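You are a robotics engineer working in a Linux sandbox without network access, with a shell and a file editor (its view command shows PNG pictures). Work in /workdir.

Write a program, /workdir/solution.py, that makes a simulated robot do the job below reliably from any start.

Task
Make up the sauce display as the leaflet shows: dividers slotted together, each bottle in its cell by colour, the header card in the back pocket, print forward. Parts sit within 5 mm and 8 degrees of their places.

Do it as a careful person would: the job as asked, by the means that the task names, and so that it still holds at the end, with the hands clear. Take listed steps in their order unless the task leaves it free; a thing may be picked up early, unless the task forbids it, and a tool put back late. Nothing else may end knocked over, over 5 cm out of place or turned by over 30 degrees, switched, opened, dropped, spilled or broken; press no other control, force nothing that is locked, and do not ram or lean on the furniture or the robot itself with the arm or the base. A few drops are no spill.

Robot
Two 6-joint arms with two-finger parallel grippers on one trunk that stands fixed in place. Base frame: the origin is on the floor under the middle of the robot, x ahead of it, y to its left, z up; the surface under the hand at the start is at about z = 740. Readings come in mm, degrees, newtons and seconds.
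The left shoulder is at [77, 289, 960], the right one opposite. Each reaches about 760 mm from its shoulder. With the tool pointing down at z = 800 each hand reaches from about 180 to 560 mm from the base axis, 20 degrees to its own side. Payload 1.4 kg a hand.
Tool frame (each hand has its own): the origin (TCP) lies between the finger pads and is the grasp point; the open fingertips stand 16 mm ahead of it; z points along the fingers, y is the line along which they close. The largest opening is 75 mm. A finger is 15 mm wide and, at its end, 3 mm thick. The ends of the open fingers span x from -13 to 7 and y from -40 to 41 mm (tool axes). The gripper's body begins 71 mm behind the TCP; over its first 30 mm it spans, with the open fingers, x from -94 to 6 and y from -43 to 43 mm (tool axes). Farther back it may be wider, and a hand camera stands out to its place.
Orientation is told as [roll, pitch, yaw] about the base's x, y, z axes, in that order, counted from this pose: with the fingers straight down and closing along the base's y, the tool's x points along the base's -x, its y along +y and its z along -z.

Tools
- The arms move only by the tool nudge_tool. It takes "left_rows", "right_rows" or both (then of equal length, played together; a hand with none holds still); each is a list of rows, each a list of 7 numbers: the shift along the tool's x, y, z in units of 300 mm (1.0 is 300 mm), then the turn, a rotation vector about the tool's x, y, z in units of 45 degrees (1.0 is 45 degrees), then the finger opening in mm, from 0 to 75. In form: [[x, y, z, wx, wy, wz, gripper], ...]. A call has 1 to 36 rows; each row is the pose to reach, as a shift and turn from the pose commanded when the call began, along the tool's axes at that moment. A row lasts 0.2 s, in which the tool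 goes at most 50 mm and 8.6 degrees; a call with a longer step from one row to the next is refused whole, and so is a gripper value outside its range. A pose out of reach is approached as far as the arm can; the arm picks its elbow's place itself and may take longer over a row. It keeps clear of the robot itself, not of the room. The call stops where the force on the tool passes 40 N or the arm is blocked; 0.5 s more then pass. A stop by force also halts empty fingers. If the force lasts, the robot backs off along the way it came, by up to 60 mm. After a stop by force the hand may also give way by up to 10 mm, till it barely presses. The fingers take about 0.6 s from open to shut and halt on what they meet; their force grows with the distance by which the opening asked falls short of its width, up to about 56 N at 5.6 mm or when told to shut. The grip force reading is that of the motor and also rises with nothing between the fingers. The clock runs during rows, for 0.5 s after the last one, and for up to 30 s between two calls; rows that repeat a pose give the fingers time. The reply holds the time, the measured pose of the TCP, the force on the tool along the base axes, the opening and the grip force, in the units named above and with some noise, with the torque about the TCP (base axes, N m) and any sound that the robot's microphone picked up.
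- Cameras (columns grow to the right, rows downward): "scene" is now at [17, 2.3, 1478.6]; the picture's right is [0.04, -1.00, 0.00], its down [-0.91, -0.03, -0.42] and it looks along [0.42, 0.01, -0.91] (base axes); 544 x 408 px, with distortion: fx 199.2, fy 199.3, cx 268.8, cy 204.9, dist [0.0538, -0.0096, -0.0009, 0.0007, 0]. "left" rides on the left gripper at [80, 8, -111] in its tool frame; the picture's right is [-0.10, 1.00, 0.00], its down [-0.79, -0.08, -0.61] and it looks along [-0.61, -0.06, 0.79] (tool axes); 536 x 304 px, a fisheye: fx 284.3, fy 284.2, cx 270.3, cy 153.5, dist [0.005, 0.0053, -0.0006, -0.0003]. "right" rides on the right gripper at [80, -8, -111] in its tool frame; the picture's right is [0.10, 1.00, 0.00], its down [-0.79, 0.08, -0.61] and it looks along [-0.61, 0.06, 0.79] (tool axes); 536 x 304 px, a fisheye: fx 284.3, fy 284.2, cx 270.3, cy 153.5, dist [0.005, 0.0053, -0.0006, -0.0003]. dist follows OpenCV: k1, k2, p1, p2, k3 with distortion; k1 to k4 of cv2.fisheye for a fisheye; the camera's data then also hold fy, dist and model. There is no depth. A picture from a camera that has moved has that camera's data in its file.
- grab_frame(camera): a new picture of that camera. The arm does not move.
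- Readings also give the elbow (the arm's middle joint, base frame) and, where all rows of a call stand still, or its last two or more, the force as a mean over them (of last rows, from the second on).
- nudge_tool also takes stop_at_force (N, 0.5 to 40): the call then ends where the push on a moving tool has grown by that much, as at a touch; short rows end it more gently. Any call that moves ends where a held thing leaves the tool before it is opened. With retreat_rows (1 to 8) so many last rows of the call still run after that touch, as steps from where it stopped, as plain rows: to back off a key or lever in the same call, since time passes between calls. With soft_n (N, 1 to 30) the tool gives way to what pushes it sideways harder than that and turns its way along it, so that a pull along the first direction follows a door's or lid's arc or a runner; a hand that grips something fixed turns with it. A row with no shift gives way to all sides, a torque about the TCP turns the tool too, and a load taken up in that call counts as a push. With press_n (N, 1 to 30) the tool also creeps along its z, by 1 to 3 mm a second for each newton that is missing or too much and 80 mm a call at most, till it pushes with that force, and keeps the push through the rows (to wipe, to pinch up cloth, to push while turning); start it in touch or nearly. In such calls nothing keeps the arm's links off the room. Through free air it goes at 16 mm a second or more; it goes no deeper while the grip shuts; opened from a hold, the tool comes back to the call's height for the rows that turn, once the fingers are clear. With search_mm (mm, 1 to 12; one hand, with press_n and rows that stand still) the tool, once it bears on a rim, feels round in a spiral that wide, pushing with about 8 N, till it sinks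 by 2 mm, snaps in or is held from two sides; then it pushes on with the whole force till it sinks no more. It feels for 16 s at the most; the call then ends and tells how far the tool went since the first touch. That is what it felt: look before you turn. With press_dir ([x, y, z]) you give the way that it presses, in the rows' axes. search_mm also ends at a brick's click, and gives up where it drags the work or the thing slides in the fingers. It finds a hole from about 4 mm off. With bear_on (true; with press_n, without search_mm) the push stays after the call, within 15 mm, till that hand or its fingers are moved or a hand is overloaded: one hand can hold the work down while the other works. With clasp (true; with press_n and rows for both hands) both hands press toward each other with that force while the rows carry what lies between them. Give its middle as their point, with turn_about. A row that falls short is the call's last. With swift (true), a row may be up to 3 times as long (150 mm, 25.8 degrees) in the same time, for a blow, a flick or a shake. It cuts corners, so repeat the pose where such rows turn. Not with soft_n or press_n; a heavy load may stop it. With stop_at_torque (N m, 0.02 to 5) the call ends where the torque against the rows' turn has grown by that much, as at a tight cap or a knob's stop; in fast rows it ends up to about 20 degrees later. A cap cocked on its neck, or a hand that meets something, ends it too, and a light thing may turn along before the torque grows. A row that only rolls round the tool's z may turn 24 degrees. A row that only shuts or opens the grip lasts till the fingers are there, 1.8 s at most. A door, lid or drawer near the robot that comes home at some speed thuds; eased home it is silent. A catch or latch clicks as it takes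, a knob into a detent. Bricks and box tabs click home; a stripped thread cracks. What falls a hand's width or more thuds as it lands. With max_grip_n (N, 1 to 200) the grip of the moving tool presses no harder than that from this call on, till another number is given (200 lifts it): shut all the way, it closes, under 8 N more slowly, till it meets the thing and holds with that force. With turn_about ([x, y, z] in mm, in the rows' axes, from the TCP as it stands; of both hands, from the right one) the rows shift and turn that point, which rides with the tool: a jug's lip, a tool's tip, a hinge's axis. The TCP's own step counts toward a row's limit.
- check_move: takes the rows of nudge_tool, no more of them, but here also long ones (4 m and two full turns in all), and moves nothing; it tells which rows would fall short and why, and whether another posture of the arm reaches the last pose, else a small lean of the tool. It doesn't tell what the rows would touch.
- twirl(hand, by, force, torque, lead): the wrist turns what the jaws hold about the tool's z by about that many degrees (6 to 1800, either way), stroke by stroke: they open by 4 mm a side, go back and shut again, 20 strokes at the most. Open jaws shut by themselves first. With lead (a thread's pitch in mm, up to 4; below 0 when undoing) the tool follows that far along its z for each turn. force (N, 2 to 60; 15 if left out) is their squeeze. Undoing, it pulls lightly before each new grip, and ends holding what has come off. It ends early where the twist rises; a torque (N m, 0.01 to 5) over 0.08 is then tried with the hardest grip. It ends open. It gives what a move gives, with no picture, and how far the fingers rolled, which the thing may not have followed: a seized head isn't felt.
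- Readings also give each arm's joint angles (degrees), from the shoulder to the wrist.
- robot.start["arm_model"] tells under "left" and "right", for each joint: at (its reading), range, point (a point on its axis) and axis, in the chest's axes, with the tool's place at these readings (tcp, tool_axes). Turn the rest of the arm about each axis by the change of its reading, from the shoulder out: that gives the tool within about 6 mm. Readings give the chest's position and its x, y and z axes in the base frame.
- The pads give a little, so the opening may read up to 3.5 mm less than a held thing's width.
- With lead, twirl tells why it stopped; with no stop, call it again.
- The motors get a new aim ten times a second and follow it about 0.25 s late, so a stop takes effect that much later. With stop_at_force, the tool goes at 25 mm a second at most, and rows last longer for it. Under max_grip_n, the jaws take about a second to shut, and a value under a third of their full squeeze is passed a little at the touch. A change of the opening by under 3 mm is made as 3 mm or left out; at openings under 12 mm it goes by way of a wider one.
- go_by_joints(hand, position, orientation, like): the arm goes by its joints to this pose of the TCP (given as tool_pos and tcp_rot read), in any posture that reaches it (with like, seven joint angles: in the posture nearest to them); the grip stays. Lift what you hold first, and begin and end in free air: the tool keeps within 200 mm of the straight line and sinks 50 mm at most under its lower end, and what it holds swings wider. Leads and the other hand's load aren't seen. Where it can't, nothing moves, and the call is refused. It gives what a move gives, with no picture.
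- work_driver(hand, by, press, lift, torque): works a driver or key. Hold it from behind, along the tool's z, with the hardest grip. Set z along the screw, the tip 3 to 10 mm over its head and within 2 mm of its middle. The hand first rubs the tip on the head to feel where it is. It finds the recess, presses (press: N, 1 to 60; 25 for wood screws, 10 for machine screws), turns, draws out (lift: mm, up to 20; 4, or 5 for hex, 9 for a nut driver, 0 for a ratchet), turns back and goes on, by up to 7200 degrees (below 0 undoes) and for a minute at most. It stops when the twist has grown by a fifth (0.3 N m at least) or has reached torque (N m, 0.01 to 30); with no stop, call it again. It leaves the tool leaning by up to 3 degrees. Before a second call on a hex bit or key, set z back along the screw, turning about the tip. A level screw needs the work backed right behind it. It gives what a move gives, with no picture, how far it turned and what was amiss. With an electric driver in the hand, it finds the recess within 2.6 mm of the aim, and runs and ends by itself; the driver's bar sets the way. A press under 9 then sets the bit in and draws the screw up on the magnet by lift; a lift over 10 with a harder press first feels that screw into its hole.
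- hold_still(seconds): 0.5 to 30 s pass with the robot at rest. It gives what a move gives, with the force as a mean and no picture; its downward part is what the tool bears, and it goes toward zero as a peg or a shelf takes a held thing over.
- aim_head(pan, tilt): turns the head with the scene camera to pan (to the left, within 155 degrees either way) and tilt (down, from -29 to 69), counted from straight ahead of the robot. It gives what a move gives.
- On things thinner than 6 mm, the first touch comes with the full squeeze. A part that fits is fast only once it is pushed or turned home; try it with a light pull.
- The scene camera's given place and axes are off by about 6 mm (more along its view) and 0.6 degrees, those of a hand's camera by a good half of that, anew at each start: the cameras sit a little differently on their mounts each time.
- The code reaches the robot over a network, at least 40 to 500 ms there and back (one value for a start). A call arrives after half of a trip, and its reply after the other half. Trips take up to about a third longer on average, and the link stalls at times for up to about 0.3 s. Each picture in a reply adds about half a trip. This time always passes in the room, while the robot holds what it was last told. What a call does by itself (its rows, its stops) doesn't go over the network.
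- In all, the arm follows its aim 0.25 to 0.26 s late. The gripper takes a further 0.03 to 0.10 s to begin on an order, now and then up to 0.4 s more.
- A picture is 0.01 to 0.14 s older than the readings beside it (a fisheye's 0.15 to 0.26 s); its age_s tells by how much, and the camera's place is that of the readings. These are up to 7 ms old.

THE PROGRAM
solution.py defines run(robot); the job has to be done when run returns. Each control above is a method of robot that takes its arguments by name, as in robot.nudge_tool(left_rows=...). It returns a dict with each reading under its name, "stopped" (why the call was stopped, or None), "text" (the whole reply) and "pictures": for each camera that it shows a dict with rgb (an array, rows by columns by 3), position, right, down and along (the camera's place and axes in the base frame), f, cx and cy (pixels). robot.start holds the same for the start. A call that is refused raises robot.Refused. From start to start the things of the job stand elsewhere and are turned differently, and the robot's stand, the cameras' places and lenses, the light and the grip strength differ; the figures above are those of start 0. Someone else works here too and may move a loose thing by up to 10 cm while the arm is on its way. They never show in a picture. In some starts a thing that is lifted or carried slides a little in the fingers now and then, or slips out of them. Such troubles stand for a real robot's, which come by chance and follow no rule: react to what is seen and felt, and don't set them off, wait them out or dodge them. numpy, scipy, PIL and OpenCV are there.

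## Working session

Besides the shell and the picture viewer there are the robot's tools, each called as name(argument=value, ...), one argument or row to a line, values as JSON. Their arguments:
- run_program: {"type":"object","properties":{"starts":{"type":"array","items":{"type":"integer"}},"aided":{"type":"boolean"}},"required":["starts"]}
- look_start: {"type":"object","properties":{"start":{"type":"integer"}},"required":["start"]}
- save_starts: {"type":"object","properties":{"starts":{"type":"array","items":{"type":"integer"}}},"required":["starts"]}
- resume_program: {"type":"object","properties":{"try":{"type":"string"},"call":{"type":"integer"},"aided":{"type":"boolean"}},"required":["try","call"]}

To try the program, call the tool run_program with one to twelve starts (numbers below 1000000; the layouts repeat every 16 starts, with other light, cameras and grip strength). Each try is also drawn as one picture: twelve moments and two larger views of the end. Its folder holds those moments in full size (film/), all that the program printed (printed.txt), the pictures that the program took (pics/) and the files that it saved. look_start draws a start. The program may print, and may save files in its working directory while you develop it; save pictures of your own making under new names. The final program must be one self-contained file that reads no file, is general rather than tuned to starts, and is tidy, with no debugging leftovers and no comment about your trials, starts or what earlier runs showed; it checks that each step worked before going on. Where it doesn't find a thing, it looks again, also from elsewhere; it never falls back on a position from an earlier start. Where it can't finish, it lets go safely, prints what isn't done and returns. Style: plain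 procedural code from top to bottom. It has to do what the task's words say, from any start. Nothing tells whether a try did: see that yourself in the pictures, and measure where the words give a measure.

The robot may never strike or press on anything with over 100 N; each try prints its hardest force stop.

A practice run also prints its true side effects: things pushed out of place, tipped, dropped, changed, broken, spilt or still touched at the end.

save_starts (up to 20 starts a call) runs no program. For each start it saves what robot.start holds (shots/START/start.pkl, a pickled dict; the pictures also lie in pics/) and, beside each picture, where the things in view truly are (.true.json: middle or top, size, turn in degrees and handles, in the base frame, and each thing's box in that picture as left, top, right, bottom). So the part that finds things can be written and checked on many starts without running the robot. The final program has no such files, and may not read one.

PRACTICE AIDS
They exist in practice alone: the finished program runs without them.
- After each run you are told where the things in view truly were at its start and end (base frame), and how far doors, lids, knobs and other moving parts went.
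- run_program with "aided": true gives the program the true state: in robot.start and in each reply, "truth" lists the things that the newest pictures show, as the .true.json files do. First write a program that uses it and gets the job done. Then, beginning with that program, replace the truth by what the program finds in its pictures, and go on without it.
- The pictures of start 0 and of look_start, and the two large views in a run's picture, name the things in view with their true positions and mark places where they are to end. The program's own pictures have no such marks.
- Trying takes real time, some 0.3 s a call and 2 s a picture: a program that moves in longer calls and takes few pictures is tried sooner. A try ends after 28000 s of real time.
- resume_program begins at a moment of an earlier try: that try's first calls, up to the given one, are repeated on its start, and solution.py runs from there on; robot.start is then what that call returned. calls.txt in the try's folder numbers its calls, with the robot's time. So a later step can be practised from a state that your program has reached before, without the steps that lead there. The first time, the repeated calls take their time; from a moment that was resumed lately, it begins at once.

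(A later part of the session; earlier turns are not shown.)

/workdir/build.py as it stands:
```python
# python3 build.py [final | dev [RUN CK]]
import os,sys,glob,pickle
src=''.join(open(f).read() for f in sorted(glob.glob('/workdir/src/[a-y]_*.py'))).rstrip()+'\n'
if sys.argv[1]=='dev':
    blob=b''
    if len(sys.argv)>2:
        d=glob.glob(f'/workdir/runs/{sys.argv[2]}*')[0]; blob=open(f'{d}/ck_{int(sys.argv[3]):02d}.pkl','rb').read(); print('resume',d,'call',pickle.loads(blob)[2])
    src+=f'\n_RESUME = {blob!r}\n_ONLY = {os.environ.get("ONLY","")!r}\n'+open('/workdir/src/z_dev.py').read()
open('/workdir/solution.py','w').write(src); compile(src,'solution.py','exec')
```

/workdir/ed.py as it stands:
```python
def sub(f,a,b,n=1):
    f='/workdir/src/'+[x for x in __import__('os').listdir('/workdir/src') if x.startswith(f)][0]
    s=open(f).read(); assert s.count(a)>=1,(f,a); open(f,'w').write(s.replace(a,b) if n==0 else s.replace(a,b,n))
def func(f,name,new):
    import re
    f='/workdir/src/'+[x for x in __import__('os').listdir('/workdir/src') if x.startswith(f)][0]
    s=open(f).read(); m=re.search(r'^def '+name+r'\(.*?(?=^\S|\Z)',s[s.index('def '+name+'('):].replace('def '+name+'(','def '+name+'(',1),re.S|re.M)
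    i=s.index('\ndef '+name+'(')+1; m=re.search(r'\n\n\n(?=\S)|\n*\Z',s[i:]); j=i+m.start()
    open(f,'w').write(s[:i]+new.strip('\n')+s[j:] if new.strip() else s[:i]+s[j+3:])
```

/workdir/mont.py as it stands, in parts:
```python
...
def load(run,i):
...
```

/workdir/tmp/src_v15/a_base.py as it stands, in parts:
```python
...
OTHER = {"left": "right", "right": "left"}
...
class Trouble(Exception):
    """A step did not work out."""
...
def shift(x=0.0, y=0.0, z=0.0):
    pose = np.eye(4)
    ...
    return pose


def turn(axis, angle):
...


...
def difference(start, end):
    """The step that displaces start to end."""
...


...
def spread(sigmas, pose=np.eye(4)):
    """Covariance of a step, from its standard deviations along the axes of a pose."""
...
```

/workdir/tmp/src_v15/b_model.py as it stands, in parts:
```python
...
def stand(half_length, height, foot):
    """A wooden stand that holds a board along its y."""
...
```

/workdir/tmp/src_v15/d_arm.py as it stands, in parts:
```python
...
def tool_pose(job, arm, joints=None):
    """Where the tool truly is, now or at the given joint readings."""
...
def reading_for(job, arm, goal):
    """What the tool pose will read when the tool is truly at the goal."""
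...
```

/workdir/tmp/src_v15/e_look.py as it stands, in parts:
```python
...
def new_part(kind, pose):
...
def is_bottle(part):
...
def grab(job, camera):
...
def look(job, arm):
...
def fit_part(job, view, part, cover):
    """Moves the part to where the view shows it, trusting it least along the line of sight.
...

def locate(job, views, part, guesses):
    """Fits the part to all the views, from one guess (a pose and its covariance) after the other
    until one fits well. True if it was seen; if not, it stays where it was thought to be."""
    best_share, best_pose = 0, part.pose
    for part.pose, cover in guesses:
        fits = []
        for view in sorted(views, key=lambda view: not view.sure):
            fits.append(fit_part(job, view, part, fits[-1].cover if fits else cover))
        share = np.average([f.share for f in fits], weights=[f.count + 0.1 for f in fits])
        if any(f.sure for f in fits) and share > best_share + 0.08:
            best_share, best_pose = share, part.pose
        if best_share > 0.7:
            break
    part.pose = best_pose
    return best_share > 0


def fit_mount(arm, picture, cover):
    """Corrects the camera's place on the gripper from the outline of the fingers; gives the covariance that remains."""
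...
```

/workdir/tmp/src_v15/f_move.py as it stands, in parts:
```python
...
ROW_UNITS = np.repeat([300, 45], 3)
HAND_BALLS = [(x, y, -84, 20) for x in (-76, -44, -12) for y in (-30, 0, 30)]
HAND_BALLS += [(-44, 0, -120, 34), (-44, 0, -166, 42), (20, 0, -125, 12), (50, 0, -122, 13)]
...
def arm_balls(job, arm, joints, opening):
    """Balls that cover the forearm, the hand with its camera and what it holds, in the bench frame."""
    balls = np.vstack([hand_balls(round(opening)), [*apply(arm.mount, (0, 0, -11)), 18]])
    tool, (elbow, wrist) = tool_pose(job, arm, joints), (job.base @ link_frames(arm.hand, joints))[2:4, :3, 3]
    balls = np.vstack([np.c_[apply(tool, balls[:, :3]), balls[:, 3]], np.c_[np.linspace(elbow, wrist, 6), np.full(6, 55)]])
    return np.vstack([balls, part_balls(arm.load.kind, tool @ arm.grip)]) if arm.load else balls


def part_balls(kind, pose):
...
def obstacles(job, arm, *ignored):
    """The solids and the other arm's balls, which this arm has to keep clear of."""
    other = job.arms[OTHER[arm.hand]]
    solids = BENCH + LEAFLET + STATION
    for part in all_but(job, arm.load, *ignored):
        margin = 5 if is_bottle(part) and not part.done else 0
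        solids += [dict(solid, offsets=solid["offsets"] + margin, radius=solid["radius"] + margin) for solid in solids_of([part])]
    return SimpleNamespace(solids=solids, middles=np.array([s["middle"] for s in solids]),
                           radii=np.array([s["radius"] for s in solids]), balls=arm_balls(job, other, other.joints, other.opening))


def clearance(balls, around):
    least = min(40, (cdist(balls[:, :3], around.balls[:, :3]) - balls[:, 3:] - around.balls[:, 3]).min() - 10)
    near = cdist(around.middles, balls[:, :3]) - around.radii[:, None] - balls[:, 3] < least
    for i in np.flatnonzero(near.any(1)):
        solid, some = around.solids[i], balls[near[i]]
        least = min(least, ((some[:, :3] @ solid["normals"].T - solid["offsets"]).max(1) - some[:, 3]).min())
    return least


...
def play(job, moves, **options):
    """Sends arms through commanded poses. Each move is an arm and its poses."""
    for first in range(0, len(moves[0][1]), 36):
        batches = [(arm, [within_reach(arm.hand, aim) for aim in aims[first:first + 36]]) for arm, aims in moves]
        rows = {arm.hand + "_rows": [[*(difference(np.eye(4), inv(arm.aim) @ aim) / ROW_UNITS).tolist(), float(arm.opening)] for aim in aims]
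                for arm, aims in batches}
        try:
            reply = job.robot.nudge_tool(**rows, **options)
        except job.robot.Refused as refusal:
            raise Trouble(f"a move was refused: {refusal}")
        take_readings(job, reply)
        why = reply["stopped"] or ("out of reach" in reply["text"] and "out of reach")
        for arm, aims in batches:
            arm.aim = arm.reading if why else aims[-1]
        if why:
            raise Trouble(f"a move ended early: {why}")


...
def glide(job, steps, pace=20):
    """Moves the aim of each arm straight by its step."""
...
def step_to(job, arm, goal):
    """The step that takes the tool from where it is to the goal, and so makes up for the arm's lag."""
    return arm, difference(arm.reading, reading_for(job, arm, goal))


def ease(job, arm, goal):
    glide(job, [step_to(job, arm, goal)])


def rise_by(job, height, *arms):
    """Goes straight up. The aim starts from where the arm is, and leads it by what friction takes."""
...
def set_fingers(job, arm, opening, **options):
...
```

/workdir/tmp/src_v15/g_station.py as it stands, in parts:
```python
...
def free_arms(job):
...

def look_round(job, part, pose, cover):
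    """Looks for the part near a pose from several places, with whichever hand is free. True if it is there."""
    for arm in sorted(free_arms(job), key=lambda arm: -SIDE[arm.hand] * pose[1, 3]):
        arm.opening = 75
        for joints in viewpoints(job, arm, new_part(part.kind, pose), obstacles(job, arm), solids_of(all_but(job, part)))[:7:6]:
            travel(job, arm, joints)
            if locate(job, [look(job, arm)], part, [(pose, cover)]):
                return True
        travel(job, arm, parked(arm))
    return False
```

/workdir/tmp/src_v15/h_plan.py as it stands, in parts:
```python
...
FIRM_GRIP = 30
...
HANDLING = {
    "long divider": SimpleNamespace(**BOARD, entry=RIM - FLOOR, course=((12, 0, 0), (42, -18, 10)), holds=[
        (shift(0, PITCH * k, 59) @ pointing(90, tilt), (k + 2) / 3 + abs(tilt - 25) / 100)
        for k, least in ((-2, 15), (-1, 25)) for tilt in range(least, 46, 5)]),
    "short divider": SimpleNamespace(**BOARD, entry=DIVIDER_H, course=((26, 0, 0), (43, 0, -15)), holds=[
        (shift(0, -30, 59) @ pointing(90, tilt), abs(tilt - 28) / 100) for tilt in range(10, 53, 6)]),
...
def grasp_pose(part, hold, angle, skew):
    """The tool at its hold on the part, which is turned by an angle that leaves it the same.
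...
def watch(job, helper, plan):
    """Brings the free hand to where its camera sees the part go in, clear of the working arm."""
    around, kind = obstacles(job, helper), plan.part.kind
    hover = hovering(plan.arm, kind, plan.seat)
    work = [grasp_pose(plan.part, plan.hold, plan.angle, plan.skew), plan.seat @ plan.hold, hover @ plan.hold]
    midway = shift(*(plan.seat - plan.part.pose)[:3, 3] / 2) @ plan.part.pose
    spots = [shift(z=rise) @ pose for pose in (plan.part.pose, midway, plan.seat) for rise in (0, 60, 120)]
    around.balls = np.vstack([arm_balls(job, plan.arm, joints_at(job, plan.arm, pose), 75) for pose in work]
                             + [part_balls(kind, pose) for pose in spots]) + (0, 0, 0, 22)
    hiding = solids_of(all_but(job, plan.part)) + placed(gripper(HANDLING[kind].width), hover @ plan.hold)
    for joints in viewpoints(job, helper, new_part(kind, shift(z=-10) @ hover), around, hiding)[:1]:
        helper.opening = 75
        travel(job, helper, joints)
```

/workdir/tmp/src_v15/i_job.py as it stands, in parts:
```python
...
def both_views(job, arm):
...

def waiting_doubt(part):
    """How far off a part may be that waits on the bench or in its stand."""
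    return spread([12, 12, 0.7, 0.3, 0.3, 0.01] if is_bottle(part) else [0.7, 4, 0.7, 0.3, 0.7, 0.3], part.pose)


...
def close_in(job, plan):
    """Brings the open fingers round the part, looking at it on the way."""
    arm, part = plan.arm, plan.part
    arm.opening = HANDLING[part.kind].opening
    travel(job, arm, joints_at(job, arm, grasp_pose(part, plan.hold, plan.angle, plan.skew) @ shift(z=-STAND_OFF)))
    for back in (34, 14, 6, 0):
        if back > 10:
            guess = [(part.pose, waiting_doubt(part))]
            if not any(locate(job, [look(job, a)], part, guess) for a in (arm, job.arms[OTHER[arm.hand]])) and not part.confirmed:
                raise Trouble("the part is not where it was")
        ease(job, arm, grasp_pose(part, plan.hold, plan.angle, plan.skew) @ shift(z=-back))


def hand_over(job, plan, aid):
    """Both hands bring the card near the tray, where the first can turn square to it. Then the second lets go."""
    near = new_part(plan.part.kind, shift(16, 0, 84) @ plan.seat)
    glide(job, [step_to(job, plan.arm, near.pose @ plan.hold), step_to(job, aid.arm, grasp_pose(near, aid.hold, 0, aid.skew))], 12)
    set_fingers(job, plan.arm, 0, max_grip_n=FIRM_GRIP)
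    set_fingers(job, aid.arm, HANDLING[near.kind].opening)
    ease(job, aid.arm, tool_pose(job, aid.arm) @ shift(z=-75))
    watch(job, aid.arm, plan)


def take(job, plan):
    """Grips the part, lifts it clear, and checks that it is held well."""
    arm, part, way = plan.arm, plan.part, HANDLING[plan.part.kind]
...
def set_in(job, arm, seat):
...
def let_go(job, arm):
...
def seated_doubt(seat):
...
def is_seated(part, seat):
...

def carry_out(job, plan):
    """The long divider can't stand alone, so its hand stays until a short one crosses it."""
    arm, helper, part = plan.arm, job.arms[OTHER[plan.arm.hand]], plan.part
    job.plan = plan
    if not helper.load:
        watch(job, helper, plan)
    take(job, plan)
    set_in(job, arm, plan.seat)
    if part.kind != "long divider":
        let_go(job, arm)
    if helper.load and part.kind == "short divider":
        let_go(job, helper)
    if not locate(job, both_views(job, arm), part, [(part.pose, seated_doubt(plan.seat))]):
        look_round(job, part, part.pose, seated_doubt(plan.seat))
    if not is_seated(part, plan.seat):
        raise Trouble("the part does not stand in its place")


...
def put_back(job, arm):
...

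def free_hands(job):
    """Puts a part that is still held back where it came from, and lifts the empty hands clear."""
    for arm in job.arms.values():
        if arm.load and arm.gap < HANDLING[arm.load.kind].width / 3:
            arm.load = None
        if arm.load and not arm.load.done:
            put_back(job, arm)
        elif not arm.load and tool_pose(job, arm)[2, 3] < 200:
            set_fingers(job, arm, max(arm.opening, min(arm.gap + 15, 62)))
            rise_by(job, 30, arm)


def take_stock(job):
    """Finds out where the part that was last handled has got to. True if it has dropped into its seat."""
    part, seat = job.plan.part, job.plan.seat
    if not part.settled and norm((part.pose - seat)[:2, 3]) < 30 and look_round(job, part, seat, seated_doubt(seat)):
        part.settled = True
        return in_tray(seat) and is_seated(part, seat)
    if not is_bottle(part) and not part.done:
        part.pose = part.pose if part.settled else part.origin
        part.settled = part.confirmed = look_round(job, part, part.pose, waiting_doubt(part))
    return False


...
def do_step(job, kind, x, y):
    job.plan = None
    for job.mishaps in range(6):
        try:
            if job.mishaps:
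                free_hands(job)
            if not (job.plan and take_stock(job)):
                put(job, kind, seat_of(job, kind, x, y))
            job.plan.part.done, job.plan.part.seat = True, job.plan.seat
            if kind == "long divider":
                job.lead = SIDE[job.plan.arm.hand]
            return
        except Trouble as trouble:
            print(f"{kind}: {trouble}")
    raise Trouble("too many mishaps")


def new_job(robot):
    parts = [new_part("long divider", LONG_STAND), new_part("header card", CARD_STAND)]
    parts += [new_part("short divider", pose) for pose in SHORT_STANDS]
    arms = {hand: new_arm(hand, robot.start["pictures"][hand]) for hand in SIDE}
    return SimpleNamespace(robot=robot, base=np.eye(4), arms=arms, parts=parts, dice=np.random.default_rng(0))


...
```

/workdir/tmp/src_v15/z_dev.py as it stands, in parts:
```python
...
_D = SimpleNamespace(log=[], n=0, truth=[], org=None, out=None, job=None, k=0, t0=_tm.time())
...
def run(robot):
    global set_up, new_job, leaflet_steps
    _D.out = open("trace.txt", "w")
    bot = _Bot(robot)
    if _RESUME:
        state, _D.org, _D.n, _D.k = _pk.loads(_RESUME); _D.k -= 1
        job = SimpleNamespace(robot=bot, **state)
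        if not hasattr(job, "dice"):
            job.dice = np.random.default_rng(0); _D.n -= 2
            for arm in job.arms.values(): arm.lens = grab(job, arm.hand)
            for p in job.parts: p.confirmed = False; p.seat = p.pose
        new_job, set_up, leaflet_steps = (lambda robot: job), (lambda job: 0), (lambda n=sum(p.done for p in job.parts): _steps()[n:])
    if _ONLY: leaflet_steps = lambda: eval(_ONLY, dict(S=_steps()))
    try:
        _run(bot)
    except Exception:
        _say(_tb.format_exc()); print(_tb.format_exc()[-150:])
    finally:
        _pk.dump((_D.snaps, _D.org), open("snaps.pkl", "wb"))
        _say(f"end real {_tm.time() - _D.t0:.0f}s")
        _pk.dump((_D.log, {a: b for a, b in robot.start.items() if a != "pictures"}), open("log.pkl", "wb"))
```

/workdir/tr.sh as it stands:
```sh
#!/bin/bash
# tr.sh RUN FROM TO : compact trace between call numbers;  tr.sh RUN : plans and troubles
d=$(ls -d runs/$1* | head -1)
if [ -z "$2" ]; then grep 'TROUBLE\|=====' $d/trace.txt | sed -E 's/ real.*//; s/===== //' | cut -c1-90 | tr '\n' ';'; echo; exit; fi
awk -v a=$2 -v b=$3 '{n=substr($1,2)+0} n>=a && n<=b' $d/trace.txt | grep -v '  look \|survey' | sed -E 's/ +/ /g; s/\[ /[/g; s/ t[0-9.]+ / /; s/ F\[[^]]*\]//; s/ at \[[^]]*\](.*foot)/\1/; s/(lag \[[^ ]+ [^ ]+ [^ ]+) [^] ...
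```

```bash
cd /workdir; ./tr.sh 015_start56; grep -n "TROUBLE\|=====\|-- \|plan\|TRUTH" runs/015_start56/trace.txt | cut -c1-200 | sed -n 1,90p
```

```text
[30] ck 1 long divider;[67] ck 2 short divider;[107] TROUBLE a move ended early: out of reach;[145] TROUBLE a move ended early: out of reach;[180] TROUBLE the part has slid in the fingers;[250] ck 3 short divider;[300] ck 4 short divider;[345] ck 5 short divider;[348] TROUBLE no such part is to be seen;[354] TROUBLE no such part is to be seen;[360] TROUBLE no such part is to be seen;[366] TROUBLE no such part is to be seen;[372] TROUBLE no such part is to be seen;[378] TROUBLE no such part is to be seen;[378] TROUBLE too many mishaps;
33:[30] ===== ck 1 long divider real 53s
37:[33] plan long divider left cost 1.20 hold [  0.  -94.8  59. ] tilt 15 angle 180 skew 0 part [-130.    0.    6.] seat [0.  0.  9.5]
38:[33] -- watch
40:[34] -- take
55:[45] -- set_in
58:[47] -- lower
83:[67] ===== ck 2 short divider real 113s
84:[67] plan red right cost 0.08 hold [  0.   0. 105.] tilt 25 angle 60 skew 0 part [-172.1  -89.9   -0. ] seat [ -80. -420.    0.]
85:[67] -- take
100:[78] -- set_in
104:[81] -- lower
115:[89] -- let_go
121:[93] plan short divider right cost 2.37 hold [  0. -30.  59.] tilt 34 angle 180 skew 0 part [  95. -250.    6.] seat [  0.  -72.    9.5]
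122:[93] -- take
138:[105] -- set_in
139:[105] -- show_load
141:[107] TROUBLE a move ended early: out of reach
142:[110] TRUTH l[0,-1,44]y-90 s[95,250,40]y0 s[95,195,40]y0 s[95,-195,40]y0 s[-113,-18,127]y0 h[125,0,98]y-90 r[-58,253,56] r[7,207,56] g[-63,174,56] g[-153,358,56] y[-154,-302,56] y[115,348,56] g[-1
143:[110] -- put_back
144:[110] -- set_in
145:[110] -- show_load
148:[112] -- lower
164:[125] -- let_go
167:[127] -- look_round
172:[130] plan short divider right cost 2.29 hold [  0. -30.  59.] tilt 34 angle 0 skew 0 part [  99.3 -249.9    6.7] seat [  0.  -71.2   9.5]
173:[130] -- take
190:[143] -- set_in
191:[143] -- show_load
193:[145] TROUBLE a move ended early: out of reach
194:[148] TRUTH l[0,-1,44]y-90 s[95,250,40]y0 s[95,195,40]y0 s[95,-195,40]y0 s[-113,-14,125]y0 h[125,0,98]y-90 r[-58,253,56] r[7,207,56] g[-63,174,56] g[-153,358,56] y[-154,-302,56] y[115,348,56] g[-1
195:[148] -- put_back
196:[148] -- set_in
197:[148] -- show_load
200:[150] -- lower
215:[162] -- let_go
218:[164] -- look_round
226:[169] plan short divider right cost 3.35 hold [  0. -30.  59.] tilt 34 angle 180 skew 0 part [  95. -195.    6.] seat [  0.  -71.    9.5]
227:[169] -- take
242:[180] TROUBLE the part has slid in the fingers
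243:[183] TRUTH l[0,-1,44]y-90 s[95,250,40]y0 s[95,195,40]y0 s[93,-196,69]y0 s[102,-252,40]t3y0 h[125,0,98]y-90 r[-58,253,56] r[7,207,56] g[-63,174,56] y[-154,-302,56] g[-17,-194,56] g[66,-406,56] r[-
244:[183] -- put_back
245:[183] -- lower
259:[193] -- let_go
262:[195] -- look_round
270:[200] plan short divider right cost 3.70 hold [  0. -30.  59.] tilt 34 angle 0 skew 0 part [  97.8 -192.6    4.1] seat [  0.  -70.8   9.5]
271:[200] -- take
290:[213] -- set_in
291:[213] -- show_load
300:[220] -- lower
328:[244] -- let_go
331:[246] -- let_go
337:[250] ===== ck 3 short divider real 593s
343:[255] plan short divider left cost 2.09 hold [  0. -30.  59.] tilt 22 angle 180 skew 0 part [ 95. 195.   6.] seat [ 0.  71.6  9.5]
344:[255] -- watch
346:[256] -- take
366:[270] -- set_in
370:[273] -- lower
397:[296] -- let_go
403:[300] ===== ck 4 short divider real 683s
408:[304] plan short divider left cost 4.40 hold [  0. -30.  59.] tilt 22 angle 180 skew 0 part [ 95. 250.   6.] seat [  0.  -23.2   9.5]
409:[304] -- watch
411:[305] -- take
426:[316] -- set_in
429:[318] -- lower
456:[341] -- let_go
462:[345] ===== ck 5 short divider real 769s
466:[348] TROUBLE no such part is to be seen
467:[351] TRUTH l[1,1,44]y-90 s[1,-23,44]y0 s[1,72,44]y0 s[1,-70,44]y0 s[102,-252,40]t3y0 h[125,0,98]y-90 r[-58,253,56] r[7,207,56] g[-63,174,56] g[-153,358,56] y[-154,-302,56] y[115,348,56] g[-17,-19
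471:[354] TROUBLE no such part is to be seen
472:[357] TRUTH l[1,1,44]y-90 s[1,-23,44]y0 s[1,72,44]y0 s[1,-70,44]y0 s[102,-252,40]t3y0 h[125,0,98]y-90 r[-58,253,56] r[7,207,56] g[-63,174,56] g[-153,358,56] y[-154,-302,56] y[115,348,56] g[-17,-19
476:[360] TROUBLE no such part is to be seen
477:[363] TRUTH l[1,1,44]y-90 s[1,-23,44]y0 s[1,72,44]y0 s[1,-70,44]y0 s[102,-252,40]t3y0 h[125,0,98]y-90 r[-58,253,56] r[7,207,56] g[-63,174,56] g[-153,358,56] y[-154,-302,56] y[115,348,56] g[-17,-19
481:[366] TROUBLE no such part is to be seen
482:[369] TRUTH l[1,1,44]y-90 s[1,-23,44]y0 s[1,72,44]y0 s[1,-70,44]y0 s[102,-252,40]t3y0 h[125,0,98]y-90 r[-58,253,56] r[7,207,56] g[-63,174,56] g[-153,358,56] y[-154,-302,56] y[115,348,56] g[-17,-19
486:[372] TROUBLE no such part is to be seen
487:[375] TRUTH l[1,1,44]y-90 s[1,-23,44]y0 s[1,72,44]y0 s[1,-70,44]y0 s[102,-252,40]t3y0 h[125,0,98]y-90 r[-58,253,56] r[7,207,56] g[-63,174,56] g[-153,358,56] y[-154,-302,56] y[115,348,56] g[-17,-19
491:[378] TROUBLE no such part is to be seen
492:[378] TROUBLE too many mishaps
493:[378] -- withdraw
496:[383] TRUTH l[1,1,44]y-90 s[1,-23,44]y0 s[1,72,44]y0 s[1,-70,44]y0 s[102,-252,40]t3y0 h[125,0,98]y-90 r[-58,253,56] r[7,207,56] g[-63,174,56] g[-153,358,56] y[-154,-302,56] y[115,348,56] g[-17,-19
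```

```bash
cd /workdir; awk '{n=substr($1,2)+0} n>=149 && n<=169' runs/015_start56/trace.txt | sed -E 's/ +/ /g; s/\[ /[/g' | cut -c1-200
```

```text
[149] R n13 at [22.8 -268.2 228.6] lag [0.7 -0.2 2.9 0.5 -0.4 0.4] F[1.1 1.8 0.7] gap 2.2 t215.1 foot [51.4 -270.2 169.7]
[150] R n7 at [69.3 -249.9 112.9] lag [0.5 0.9 -1.4 0.5 0.1 0.1] F[-2. -1.2 -0.6] gap 2.2 t217.0 foot [98.2 -251.9 54.1]
[150] -- lower
[151] look right n364 sh0.89 step [0.5 -1.2 0.1 0. -0. -0.2]
[152] look left n923 sh0.94 step [-0.1 0.1 -0.1 0. 0. -0. ]
[152] part short divider R30/0.80 L0/0.00 foot [97.7 -250.8 54.1] up [-0.6 1.5] yaw -1 est-true [-0.7 0.1 1. ] tilt 2 yaw -1.0
[153] R n3 at [71.3 -247.7 110.1] lag [-1.2 -0.5 -4. 0.5 0.8 -0. ] F[0.4 0.7 0.1] gap 2.2 t218.5 foot [100.9 -249.1 51.6]
[154] R n3 at [69.3 -248.8 103.9] lag [-0.7 -0.7 -2.9 0.3 0.6 -0.3] F[-1.1 0.1 0. ] gap 2.2 t219.7 foot [98.1 -249.8 45. ]
[155] R n3 at [69.7 -250.5 98.4] lag [-0.6 0.8 -3. 0.2 0.5 0. ] F[0.6 0.8 0.3] gap 2.2 t220.9 foot [98.4 -252.1 39.5]
[156] look right n354 sh0.92 step [0.1 -0. -0.1 0. 0. 0. ]
[157] look left n923 sh0.94 step [-0. 0. -0. 0. 0. -0.]
[157] part short divider R29/1.00 L0/0.00 foot [98.5 -252.1 39.7] up [-0.5 0.9] yaw -1 est-true [-0.8 0.4 0.7] tilt 1 yaw -1.0
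[158] R n4 at [70.3 -248.7 91.3] lag [-1.3 0.5 -4.9 0.1 0.6 0.2] F[0.4 0.8 -0.6] gap 2.2 t222.6 foot [99.5 -250.1 32.6]
[159] R n4 at [69.5 -249.6 81.9] lag [-1.1 1.1 -4.4 0.1 0.6 0.3] F[-0.5 0. 0.7] gap 2.2 t223.9 foot [98.5 -251.1 23.1]
[160] R n4 at [70.6 -249. 74.2] lag [-2.2 0.4 -5.7 -0.1 0.8 0.2] F[-1.8 -0.8 0.5] gap 2.2 t225.3 foot [99.8 -250.3 15.5]
[161] R n3 at [70.2 -248.7 68.4] lag [-1.8 0. -5.3 -0.1 0.7 0.2] F[-0.9 -0.7 0.7] gap 2.2 t226.5 foot [99.2 -249.9 9.7]
[162] R n3 at [71.4 -248.2 65.6] lag [-3. -0.5 -8. -0.2 0.9 0.2] F[-0.6 0.1 0.7] gap 2.2 t227.6 foot [100.6 -249.3 7. ]
[162] -- let_go
[163] R n2 at [70.8 -248.6 63.5] lag [-2.4 -0.1 -5.8 0. 1. 0.3] F[0.8 -0.2 1.2] gap 18.2 t228.8 
[164] R n7 at [69.5 -250. 102.8] lag [1.3 1.3 5.4 0.5 -0.4 0. ] F[-0.8 0.4 -0.7] gap 18.2 t230.8 
[164] -- look_round
[165] R n21 at [-31.3 -287.4 158.7] lag [-1.8 -0.5 2.8 0.7 0.3 0.4] F[1.5 0.7 -0.4] gap 74.5 t235.9 
[166] look right n1125 sh0.82 step [-0.4 -0.1 -0.4 -0. 0.1 0. ]
[166] part short divider NO R66/0.18 foot [100.6 -249.3 7. ] up [-0.8 0.6] yaw -1 est-true [-1.9 3. 1. ] tilt 3 yaw 0.0
[167] R n9 at [-70.5 -230.5 183.2] lag [-1.3 1. 2.3 0.5 0. -0. ] F[1.3 0.1 -0.4] gap 74.5 t238.5 
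[168] look right n1240 sh0.72 step [-0.6 0.8 -0.3 0. 0.1 0.2]
[168] part short divider NO R64/0.16 foot [100.6 -249.3 7. ] up [-0.8 0.6] yaw -1 est-true [-1.9 3. 1. ] tilt 3 yaw 0.0
[169] R n25 at [-318.1 -688.7 282.2] lag [-1.5 0.5 -1.1 0.6 0.6 0. ] F[1.6 -0.8 1.2] gap 74.5 t244.4 
[169] plan short divider right cost 3.35 hold [0. -30. 59.] tilt 34 angle 180 skew 0 part [95. -195. 6.] seat [0. -71. 9.5]
[169] -- take
```

```bash
cd /workdir; for s in 53 54 62; do grep -n -A8 -B7 "hand_over" runs/015_start$s/trace.txt | sed -E 's/ +/ /g; s/\[ /[/g' | grep -v " look " | cut -c1-260 | head -14; grep "plan header\|aid cost" runs/015_start$s/trace.txt | head -2| cut -c1-120; echo; done
```

```text
967-[683] R n4 at [125.1 -94.6 163.1] lag [0.8 1.8 -3. -0. 0. 0.1] F[0. -1.2 0.9] gap 50.0 t1049.0 
968-[684] R n3 at [125.6 -85.3 163. ] lag [1.3 1.2 -3.4 -0.2 0.3 -0.1] F[-1.6 -0.1 0.1] gap 50.0 t1050.1 
969-[685] R n3 at [128.1 -79.9 162.6] lag [0.7 0.9 -3.5 -0. 0.2 -0.4] F[-2.6 -0.3 0.4] gap 50.0 t1051.3 
970-[686] L n2 at [125.3 76.7 163. ] lag [2.9 0.7 -2.6 0.5 0.2 1.5] F[-2.3 1.5 -0.6] gap 9.7 t1054.9 
971-[687] R n2 at [123.4 -78.9 163.4] lag [5.4 -0.2 -4.6 -0.3 0.5 -2.2] F[1.6 -0.4 0.5] gap 9.0 t1058.9 
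972-[688] L n10 at [120.3 74.8 244.6] lag [3.1 0.9 3.9 0.6 -0.7 1.2] F[4.3 1.6 -0.2] gap 8.0 t1061.5 
973-[688] R n10 at [120.4 -79.3 245.5] lag [2.6 0.7 2.6 -0.1 0.3 -1. ] F[1.4 -1. 0. ] gap 8.2 t1061.5 
974:[688] -- hand_over
975-[689] L n7 at [71. 81.3 253.1] lag [-0.9 -0.4 0.9 0.5 0. 0.3] F[5.1 0.7 1. ] gap 4.7 t1064.0 foot [74.4 7.1 94.6]
976-[689] R n7 at [60.7 -74.9 253.4] lag [11.3 -4.8 -0.8 -0.4 0.3 -4.1] F[-1.2 -0.8 0.2] gap 3.4 t1064.0 
977-[690] L n2 at [68.3 80.8 252.2] lag [1.9 0.1 2. 0.6 -0.4 0.7] F[-3. 0.9 -1.5] gap 3.2 t1065.5 foot [70.2 6.5 93.7]
978-[691] R n2 at [70.7 -77.4 253.4] lag [1.1 -2.1 -0.1 -0.2 0.1 -0.5] F[1.1 0.4 0.7] gap 49.8 t1066.8 
979-[692] R n6 at [55.9 -151.2 251.1] lag [-0.3 -1.5 3.5 -0.1 -0.3 0.2] F[1.6 0.5 -1. ] gap 49.8 t1068.6 
980-[692] -- watch
[669] plan header card left cost 2.04 hold [  0.  80. 157.] tilt 77 angle 0 skew 12 part [125.   0.   6.] seat [51.2  0.
[670] aid cost 1.23 tilt 89 skew 12

964-[680] R n4 at [123.7 -91.9 162. ] lag [1.1 0.9 -2.8 0. 0.3 0. ] F[-3.5 0.2 0.7] gap 49.8 t1143.4 
965-[681] R n3 at [127.6 -85. 163. ] lag [1.1 1.5 -3.1 -0.2 0.2 0.2] F[-2.9 -0.5 1. ] gap 49.8 t1144.7 
966-[682] R n3 at [131.1 -79.1 162.2] lag [0.2 1.6 -2.7 -0.1 0.3 0. ] F[-2.9 -0.9 -0.1] gap 49.8 t1145.9 
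967-[683] L n2 at [125.4 79. 162.6] lag [3.7 -0.6 -3.3 -0.1 0.4 1.4] F[-7.6 2.3 1.7] gap 16.7 t1149.7 
968-[684] R n2 at [127.5 -77. 161.3] lag [3.9 -0.4 -2. -0.2 0.2 -1.5] F[-3.1 -1.7 0.3] gap 22.4 t1152.5 
969-[685] L n10 at [121.8 79.1 238.4] lag [3.3 -1.2 9.6 -0.3 -0.7 1. ] F[0.2 0.4 -1.7] gap 16.0 t1155.7 
970-[685] R n10 at [124.6 -77.6 237.6] lag [3. 0.8 8.4 -0.1 -0.5 -1.6] F[0. -0.6 -0.9] gap 20.5 t1155.7 
971:[685] -- hand_over
972-[686] L n7 at [70.2 81.2 255.9] lag [0.3 -2.4 4.1 -0.1 -0. 0.2] F[4.4 0.3 0.2] gap 3.0 t1158.3 foot [72.6 3.6 99.3]
973-[686] R n7 at [65.9 -76.8 254.1] lag [8.5 -3.2 4.6 -0.2 -1.1 -3.5] F[1.5 -1.1 -0.9] gap 18.2 t1158.3 
974-[687] L n2 at [68.1 81.6 255.9] lag [2.4 -2.8 4.1 -0.1 -0.6 0.9] F[-0.7 1.3 -2.3] gap 2.7 t1159.9 foot [68.2 3.8 99.4]
975-[688] R n2 at [75.3 -81.3 255.3] lag [-1.2 1.2 3.8 -0. -0.5 -0. ] F[5.8 0.9 -0.2] gap 49.8 t1161.2 
976-[689] R n6 at [43. -146.1 257.2] lag [-1.2 -1.7 3.1 0.1 -0.7 0.2] F[0.6 1. -1. ] gap 49.8 t1163.0 
977-[689] -- watch
[666] plan header card left cost 2.68 hold [  0.  80. 157.] tilt 89 angle 0 skew 20 part [125.   0.   6.] seat [51.2  0.
[667] aid cost 1.71 tilt 89 skew 24

1155-[816] R n4 at [124. -94.9 162.4] lag [1.3 1.7 -2.9 0.1 0.5 -0.3] F[-3.6 -0.4 -0.4] gap 49.9 t1352.3 
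1156-[817] R n3 at [128.9 -88.4 162.2] lag [-0.6 2.9 -2.7 0.1 0.6 0. ] F[4.2 -0.1 -0.3] gap 49.9 t1353.7 
1157-[818] R n3 at [128.4 -80.8 161.7] lag [0.1 2.1 -2. 0.1 0.6 0.2] F[-1.5 -0.7 0.6] gap 49.9 t1355.0 
1158-[819] L n2 at [126.8 76.6 164. ] lag [4. -0.3 0.6 -0.8 -0.2 1.2] F[0.1 0.6 1. ] gap 21.1 t1358.0 
1159-[820] R n2 at [127.4 -79.9 161.8] lag [1.2 1.3 -2.1 0.1 0.3 -0.8] F[0.6 -1.3 -0.1] gap 18.4 t1361.3 
1160-[821] L n10 at [119.2 77.1 238.2] lag [7.3 -0.8 10.7 -0.7 -1.1 2.8] F[2.3 2.5 -1.2] gap 18.3 t1364.5 
1161-[821] R n10 at [120. -80.6 237.2] lag [7.2 0.7 9.7 0.1 -0.5 -2.7] F[-1.5 -1.7 -1.7] gap 15.1 t1364.5 
1162:[821] -- hand_over
1163-[822] TROUBLE a move ended early: stopped in row 7 (left hand): the held thing left the tool; the commanded pose is now the measured one
1164-[825] TRUTH l[1,-1,44]y-90 s[0,70,44]y0 s[1,23,44]y0 s[1,-24,44]y0 s[1,-72,44]y1 h[67,4,190]y-93 r[-22,95,66] r[26,92,66] g[26,47,66] g[-24,46,66] y[26,0,66] y[-25,0,66] g[25,-47,66] g[-22,-48,66] r[25,-93,66] r[-20,-95,66]
1165-[825] -- put_back
1166-[825] -- set_in
1167-[826] L n3 at [81.4 83.6 254.4] lag [4. 0.3 -3.3 -0.1 -0.2 0.8] F[-2.9 1. 0.4] gap 3.4 t1369.9 foot [78.1 6.6 96.1]
1168-[826] -- lower
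[802] plan header card left cost 2.67 hold [  0.  80. 157.] tilt 89 angle 0 skew 24 part [125.   0.   6.] seat [51.2  0.
[803] aid cost 1.59 tilt 89 skew 20
```

```bash
cd /workdir; cat > /tmp/e1.py <<'E'
from ed import *
# arm-arm room
sub('f','''    return SimpleNamespace(solids=solids, middles=np.array([s["middle"] for s in solids]),
                           radii=np.array([s["radius"] for s in solids]), balls=arm_balls(job, other, other.joints, other.opening))''',
'''    return SimpleNamespace(solids=solids, middles=np.array([s["middle"] for s in solids]), radii=np.array([s["radius"] for s in solids]),
                           balls=arm_balls(job, other, other.joints, other.opening), berth=10, elbow_room=job.elbow_room)''')
sub('f','''    least = min(40, (cdist(balls[:, :3], around.balls[:, :3]) - balls[:, 3:] - around.balls[:, 3]).min() - 10)
''','''    """The room that the balls have. The robot itself insists on more of it between a forearm and the other arm."""
    gaps = cdist(balls[:, :3], around.balls[:, :3]) - balls[:, 3:] - around.balls[:, 3] - around.berth
    least = min(40, (gaps - around.elbow_room * (np.maximum(balls[:, 3:], around.balls[:, 3]) == FOREARM_RADIUS)).min())
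''')
sub('f','np.full(6, 55)]])','np.full(6, FOREARM_RADIUS)]])')
sub('f','HAND_BALLS = [(x','FOREARM_RADIUS = 55\nHAND_BALLS = [(x')
sub('f','''        if why:
            raise Trouble(f"a move ended early''','''        if why:
            job.elbow_room += 8 * ("meet the other arm" in reply["text"])
            raise Trouble(f"a move ended early''')
sub('h','''                             + [part_balls(kind, pose) for pose in spots]) + (0, 0, 0, 22)
''','''                             + [part_balls(kind, pose) for pose in spots])
    around.berth += 22
''')
sub('i','parts=parts, dice=','parts=parts, elbow_room=50, dice=')
# locate
func('e','locate','''
def locate(job, views, part, guesses):
    """Fits the part to all the views, from one guess (a pose and its covariance) after the other, until little
    speaks against one. True if it was seen; if not, it stays where it was thought to be."""
    bar, best, seen = 0, part.pose, False
    for part.pose, cover in guesses:
        fits = []
        for view in sorted(views, key=lambda view: not view.sure):
            fits.append(fit_part(job, view, part, fits[-1].cover if fits else cover))
        share = (sum(f.share * f.count for f in fits) + 3) / (sum(f.count for f in fits) + 4)
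        if any(f.sure for f in fits) and share > bar:
            best, seen = part.pose, True
        if share > 0.7:
            break
        bar = max(bar, share + 0.08, 0.6)
    part.pose = best
    return seen
''')
func('i','waiting_doubt','''
def waiting_guesses(part):
    """Where a part may be that waits on the bench, or in its stand, which leaves it room to lean."""
    if is_bottle(part):
        return [(part.pose, spread([12, 12, 0.7, 0.3, 0.3, 0.01]))]
    leaning = [part.pose @ turn("y", lean) for lean in (0, 3, -3, 6, -6)]
    return [(part.pose, spread([0.7, 4, 0.7, 0.3, 0.7, 0.3], part.pose))] + [(pose, spread([1.5, 6, 1, 0.5, 2, 0.7], pose)) for pose in leaning]
''')
sub('i','''            guess = [(part.pose, waiting_doubt(part))]
            if not any(locate(job, [look(job, a)], part, guess) for''','''            if not any(locate(job, [look(job, a)], part, waiting_guesses(part)) for''')
sub('g','''def look_round(job, part, pose, cover):
    """Looks for the part near a pose from several places, with whichever hand is free. True if it is there."""
''','''def look_round(job, part, guesses):
    """Looks for the part from several places, with whichever hand is free. True if it is near one of the guesses."""
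    pose = guesses[0][0]
''')
sub('g','part, [(pose, cover)]):','part, guesses):')
func('i','hand_over','''
def hand_over(job, plan, aid):
    """Both hands bring the card near the tray, where the first can turn square to it. Then the second lets go."""
    near = new_part(plan.part.kind, shift(16, 0, 84) @ plan.seat)
    goals = [(plan.arm, near.pose @ plan.hold), (aid.arm, grasp_pose(near, aid.hold, 0, aid.skew))]
    for stages_left in (3, 2, 1):
        glide(job, [(arm, step_to(job, arm, goal) / stages_left) for arm, goal in goals], 12)
    set_fingers(job, plan.arm, 0, max_grip_n=FIRM_GRIP)
    set_fingers(job, aid.arm, HANDLING[near.kind].opening)
    ease(job, aid.arm, tool_pose(job, aid.arm) @ shift(z=-75))
    watch(job, aid.arm, plan)
''')
sub('f','return arm, difference(arm.reading, reading_for(job, arm, goal))','return difference(arm.reading, reading_for(job, arm, goal))')
sub('f','glide(job, [step_to(job, arm, goal)])','glide(job, [(arm, step_to(job, arm, goal))])')
func('i','carry_out','''
def deliver(job, plan):
    """Sets the held part in and checks it. The long divider can't stand alone, so its hand stays until a short one crosses it."""
    arm, helper, part = plan.arm, job.arms[OTHER[plan.arm.hand]], plan.part
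    set_in(job, arm, plan.seat)
    if part.kind != "long divider":
        let_go(job, arm)
    if helper.load and part.kind == "short divider":
        let_go(job, helper)
    guesses = [(part.pose, seated_doubt(plan.seat))]
    if not locate(job, both_views(job, arm), part, guesses):
        look_round(job, part, guesses)
    if not is_seated(part, plan.seat):
        raise Trouble("the part does not stand in its place")


def carry_out(job, plan):
    job.plan, helper = plan, job.arms[OTHER[plan.arm.hand]]
    if not helper.load:
        watch(job, helper, plan)
    take(job, plan)
    deliver(job, plan)
''')
func('i','free_hands','''
def free_hands(job):
    """Lifts the empty hands clear, and puts a part that is still held back where it came from.
    The header card stays in the hand, as one hand does not reach its stand."""
    for arm in job.arms.values():
        if arm.load and arm.gap < HANDLING[arm.load.kind].width / 3:
            arm.load = None
        if arm.load:
            set_fingers(job, arm, 0, max_grip_n=FIRM_GRIP)
    for arm in free_arms(job):
        if arm.opening == 0 or tool_pose(job, arm)[2, 3] < 200:
            set_fingers(job, arm, max(arm.opening, min(arm.gap + 15, 62)))
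            rise_by(job, 35, arm)
    for arm in job.arms.values():
        if arm.load and not arm.load.done and arm.load.kind != "header card":
            put_back(job, arm)
''')
sub('i','look_round(job, part, seat, seated_doubt(seat)):','look_round(job, part, [(seat, seated_doubt(seat))]):')
sub('i','look_round(job, part, part.pose, waiting_doubt(part))','look_round(job, part, waiting_guesses(part))')
sub('i','''            if not (job.plan and take_stock(job)):
''','''            if job.plan and job.plan.arm.load is job.plan.part:
                watch(job, job.arms[OTHER[job.plan.arm.hand]], job.plan)
                deliver(job, job.plan)
            elif not (job.plan and take_stock(job)):
''')
sub('z','''        if not hasattr(job, "dice"):
            job.dice = np.random.default_rng(0); _D.n -= 2
            for arm in job.arms.values(): arm.lens = grab(job, arm.hand)
            for p in job.parts: p.confirmed = False; p.seat = p.pose
''','''        job.elbow_room = getattr(job, "elbow_room", 50)
''')
E
python3 /tmp/e1.py 2>&1 | tail -3; PYTHONPATH=. python3 /tmp/e1.py 2>&1 | tail -3; grep -c elbow_room src/*.py; grep -h "meet the other" runs/015_start56/trace.txt | head -1; python3 - <<'E'
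import pickle
log,_=pickle.load(open('/workdir/runs/015_start56/log.pkl','rb'))
print([r['text'][:400] for n,name,k,r in log if 'meet the' in r['text']][0])
E
```

```text
    s=open(f).read(); assert s.count(a)>=1,(f,a); open(f,'w').write(s.replace(a,b) if n==0 else s.replace(a,b,n))
                             ^^^^^^^^^^^^^
AssertionError: ('/workdir/src/f_move.py', '    return SimpleNamespace(solids=solids, middles=np.array([s["middle"] for s in solids]),\n                           radii=np.array([s["radius"] for s in solids]), balls=arm_balls(job, other, other.joints, other.opening))')
src/a_base.py:0
src/b_model.py:0
src/c_vision.py:0
src/d_arm.py:0
src/e_look.py:0
src/f_move.py:3
src/g_station.py:0
src/h_plan.py:0
src/i_job.py:1
src/z_dev.py:1
clock: 160.5
left_tool_pos: [513.9, 246.4, 804.4]
left_tcp_rot: [-3.2, -14.4, -88.0]
left_wrist_force: [1.8, -0.5, 1.7]
left_wrist_torque: [0.05, 0.01, 0.03]
left_finger_gap: 2.2
left_gripper_force: 31.0
left_joint angles: [6.7, 51.6, 0.0, 69.3, 60.2, 75.3, -81.8]
left_elbow: [285.1, 273.1, 1124.1]
right_tool_pos: [376.4, 125.2, 890.9]
right_tcp_rot: [-0.4, -32.1, -2.5]
right_wrist_force: [-1.5, -
```

```bash
cd /workdir; python3 - <<'E'
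import pickle
log,_=pickle.load(open('/workdir/runs/015_start56/log.pkl','rb'))
print([r['text'][-330:] for n,name,k,r in log if 'meet the' in r['text']][0])
E
grep -n "waiting_doubt" src/*.py; timeout 570 python3 t19.py
```

```text
right hand out of reach, approached as far as the arm can: row 11 (row 11: the arm would meet the other arm; short by 7.0 mm and 0.0 degrees)
right joints allow a turn about the tool's z of: [60.0, 0.0]
chest position: [0.1, -0.1, 960.0]
chest axes: [[1.0, 0.0, 0.0], [0.0, 1.0, 0.0], [0.0, 0.0, 1.0]]
head pan, tilt: [15.5, 57.4]
L0 [465.   0.] lL15y-94:0.8v9 sR28:1.9show7 sL22:1.1v9 sR22:1.4v9 sL22:1.5v9 yL32:0.3v7 gL39:0.5v6 gR39:0.5v6 rL32:0.6v8 rR32:0.5v8 yR32:0.4v8 gL25:1.0v8 gR25:0.9v8 rL25:1.0v8 rR25:0.9v8 hL72s8:1.7v9+72s8:0.9v9 [39s, 874s]
L1 [515. 100.] lL15y-94:1.1v9 sR28:2.6show6 sL22:1.4v9 *gR25:0.1NOWATCH sR28:2.4v9 sL22:1.6v9 yL39:0.4v8 gL39:0.9v8 gR46:0.8v6 rL39:0.7v8 rR46:0.8v6 yR46:0.7v8 gL25:0.9v8 gR46:1.0v7 rL25:1.0v8 rR32:1.0v8 hR89s8:1.7v7+77s20:1.5v7 [37s, 931s]
L2 [515.  50.] lL25y-47:0.9v8 *gR25:0.2 sR46:1.9show9 sL16:1.6v9 sR22:2.0v9 sL40:2.5v9 yL32:0.4v7 gL39:0.6v8 gR46:0.7v6 rL39:0.7v8 rR39:0.7v8 yR39:0.6v8 gL25:1.0v8 gR32:1.1v8 rL25:0.9v8 rR32:0.9v8 hR89s8:1.9v7+81s16:1.3v7 [36s, 916s]
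L3 [515. 100.] lL15y-94:1.3v9 sR28:2.2show6 sL28:0.9v9 sR34:2.5v9 sL28:1.2v9 yL32:0.4v7 gL39:0.6v8 gR46:1.1v7 rL39:0.8v8 rR46:0.7v6 yR46:0.8v8 gL25:0.9v8 gR46:1.0v7 rL25:0.9v8 rR46:0.9v7 hR89s8:1.7v7+77s20:1.5v7 [33s, 906s]
L4 [465. 150.] lL15y-94:1.1v9 sR28:2.2show6 sL28:1.3v9 *yR25:0.3NOWATCH sR34:1.9v9 sL22:1.6v9 yL32:0.3v8 gL32:0.6v7 gR39:1.0v8 rL25:0.7v7 rR46:0.6v6 yR46:1.1v8 gL25:0.9v8 gR39:1.1v7 rL25:0.9v8 rR39:1.0v7 hR89:1.1v7+65s20:1.5v7 [39s, 925s]
L5 [515.   0.] lR15y-94:1.1v9 sL40:2.2show8 sR28:1.5v9 sL22:1.5v9 sR28:1.6v9 yL39:0.4v8 gL39:0.7v8 gR39:0.7v8 rL39:0.7v8 rR39:0.7v8 yR32:0.5v8 gL25:1.0v8 gR32:0.9v8 rL25:0.9v8 rR25:0.9v8 hL81s12:2.2v7+85s12:1.2v7 [34s, 892s]
L6 [565.   0.] lR40y-47:3.0v8 sL34:2.6show9 sR34:1.2v9 sL34:2.7v9 sR34:1.7v9 yL53:0.7v8 gL46:1.1v8 gR46:1.1v8 rL46:0.9v7 rR46:1.0v7 yR39:0.6v8 gL39:1.0v8 gR32:1.4v8 rL46:1.0v7 rR32:0.9v8 hL89s20:2.7v7+89s20:1.5v7 [28s, 913s]
L7 [515.   0.] lL15y-94:1.1v9 *gR25:0.2 sR28:1.9show8 sL22:1.7v9 sR22:1.7v9 sL34:1.8v9 yL39:0.4v8 gL39:0.7v8 gR46:0.7v6 rL39:0.7v8 rR39:0.7v8 yR39:0.5v8 gL25:1.0v8 gR32:1.0v8 rL25:1.0v8 rR25:0.9v8 hL81s12:2.2v7+85s12:1.2v7 [34s, 916s]
L8 [515. 150.] lL15y-94:1.2v9 *rR25:0.1 sR34:2.2show6 sL22:1.6v9 *gR25:0.1v7 sR40:2.2v9 sL22:1.7v9 yL46:0.4v8 gL39:0.7v7 gR53:0.9v6 rL39:0.9v7 rR53:0.8v7 yR53:1.0v8 gL25:0.9v8 gR46:1.0v7 rL25:0.8v8 rR39:1.1v7 hR89s12:1.7v7+77s24:1.7v7 [36s, 969s]
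L9 [515. -50.] lR15y-94:1.0v9 *yL25:0.2 sL34:2.8show8 sR34:1.5v9 sL22:2.1v9 sR22:2.7v9 yR32:0.4v8 gL39:0.8v7 gR39:0.6v8 rL39:0.8v7 rR39:0.7v8 yL39:0.5v8 gL32:1.1v8 gR25:0.9v8 rL46:1.0v7 rR25:0.9v8 hL89s8:1.9v7+81s16:1.3v7 [34s, 920s]
L10 [465. 150.] lL15y-94:1.1v9 sR28:2.4show6 sL28:1.0v9 sR34:2.6v9 sL22:1.5v9 yL25:0.2v8 gL32:0.6v7 gR39:0.9v8 rL25:0.7v7 rR39:0.6v6 yR46:0.8v8 gL25:1.0v8 gR46:1.0v7 rL25:0.9v8 rR46:1.0v7 hR89:1.1v7+65s20:1.5v7 [31s, 894s]
L11 [515.   0.] lR15y-94:1.1v9 *rL25:0.2 sL34:1.8show8 sR28:1.3v9 sL22:1.7v9 sR34:1.7v9 yL39:0.4v8 gL46:0.9v7 gR39:0.7v8 rL39:0.6v8 rR39:0.7v8 yR32:0.5v8 gL25:1.0v8 gR32:1.0v8 rL25:0.9v8 rR25:0.9v8 hL81s12:2.2v7+85s12:1.2v7 [31s, 906s]
L12 [465.   0.] lR15y-94:0.8v9 sL34:2.3show8 sR16:1.4v9 sL16:1.8v9 sR22:1.6v9 yR32:0.4v8 gL32:0.6v8 gR39:0.5v6 rL32:0.6v8 rR32:0.5v8 yL32:0.5v8 gL25:0.9v8 gR25:0.9v8 rL25:0.9v8 rR25:0.9v8 hL72s8:1.7v9+72s8:0.9v9 [32s, 882s]
L13 [515.   0.] lL15y-94:1.1v9 sR34:1.8show8 sL28:1.5v9 sR28:1.2v9 sL22:1.6v9 yL39:0.4v8 gL39:0.8v8 gR39:0.7v8 rL39:0.6v8 rR39:0.8v8 yR32:0.7v8 gL32:1.1v8 gR32:1.0v8 rL25:0.9v8 rR25:0.9v8 hL81s12:2.2v7+85s12:1.2v7 [28s, 886s]
L14 [565. -50.] lR25y-94:2.0v9 sL34:2.0show9 sR34:1.6v9 *rL32:0.2NOWATCH sL34:1.3v9 sR34:2.5v9 yR46:0.6v8 gL53:1.0v8 gR46:1.1v8 rL46:0.9v7 rR39:1.0v7 yL53:0.7v8 gL46:1.1v7 gR32:1.1v8 rL46:1.1v7 rR32:0.9v8 hL89s20:2.6v7+89s20:1.6v7 [29s, 947s]
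L15 [465. 100.] lR15y-94:1.0v9 sL34:3.3show9 sR28:1.5v9 sL16:1.5v9 sR22:2.0v9 yL25:0.5v8 gL25:0.6v8 gR39:0.6v6 rL25:0.6v8 rR39:0.6v6 yR39:0.7v8 gL25:0.9v8 gR32:1.0v8 rL25:0.9v8 rR32:1.0v8 hR81:1.3v7+65s16:1.3v7 [34s, 886s]
```

```bash
cd /workdir; python3 build.py dev; cp -r src tmp/src_v16
```

```text
(no output)
```

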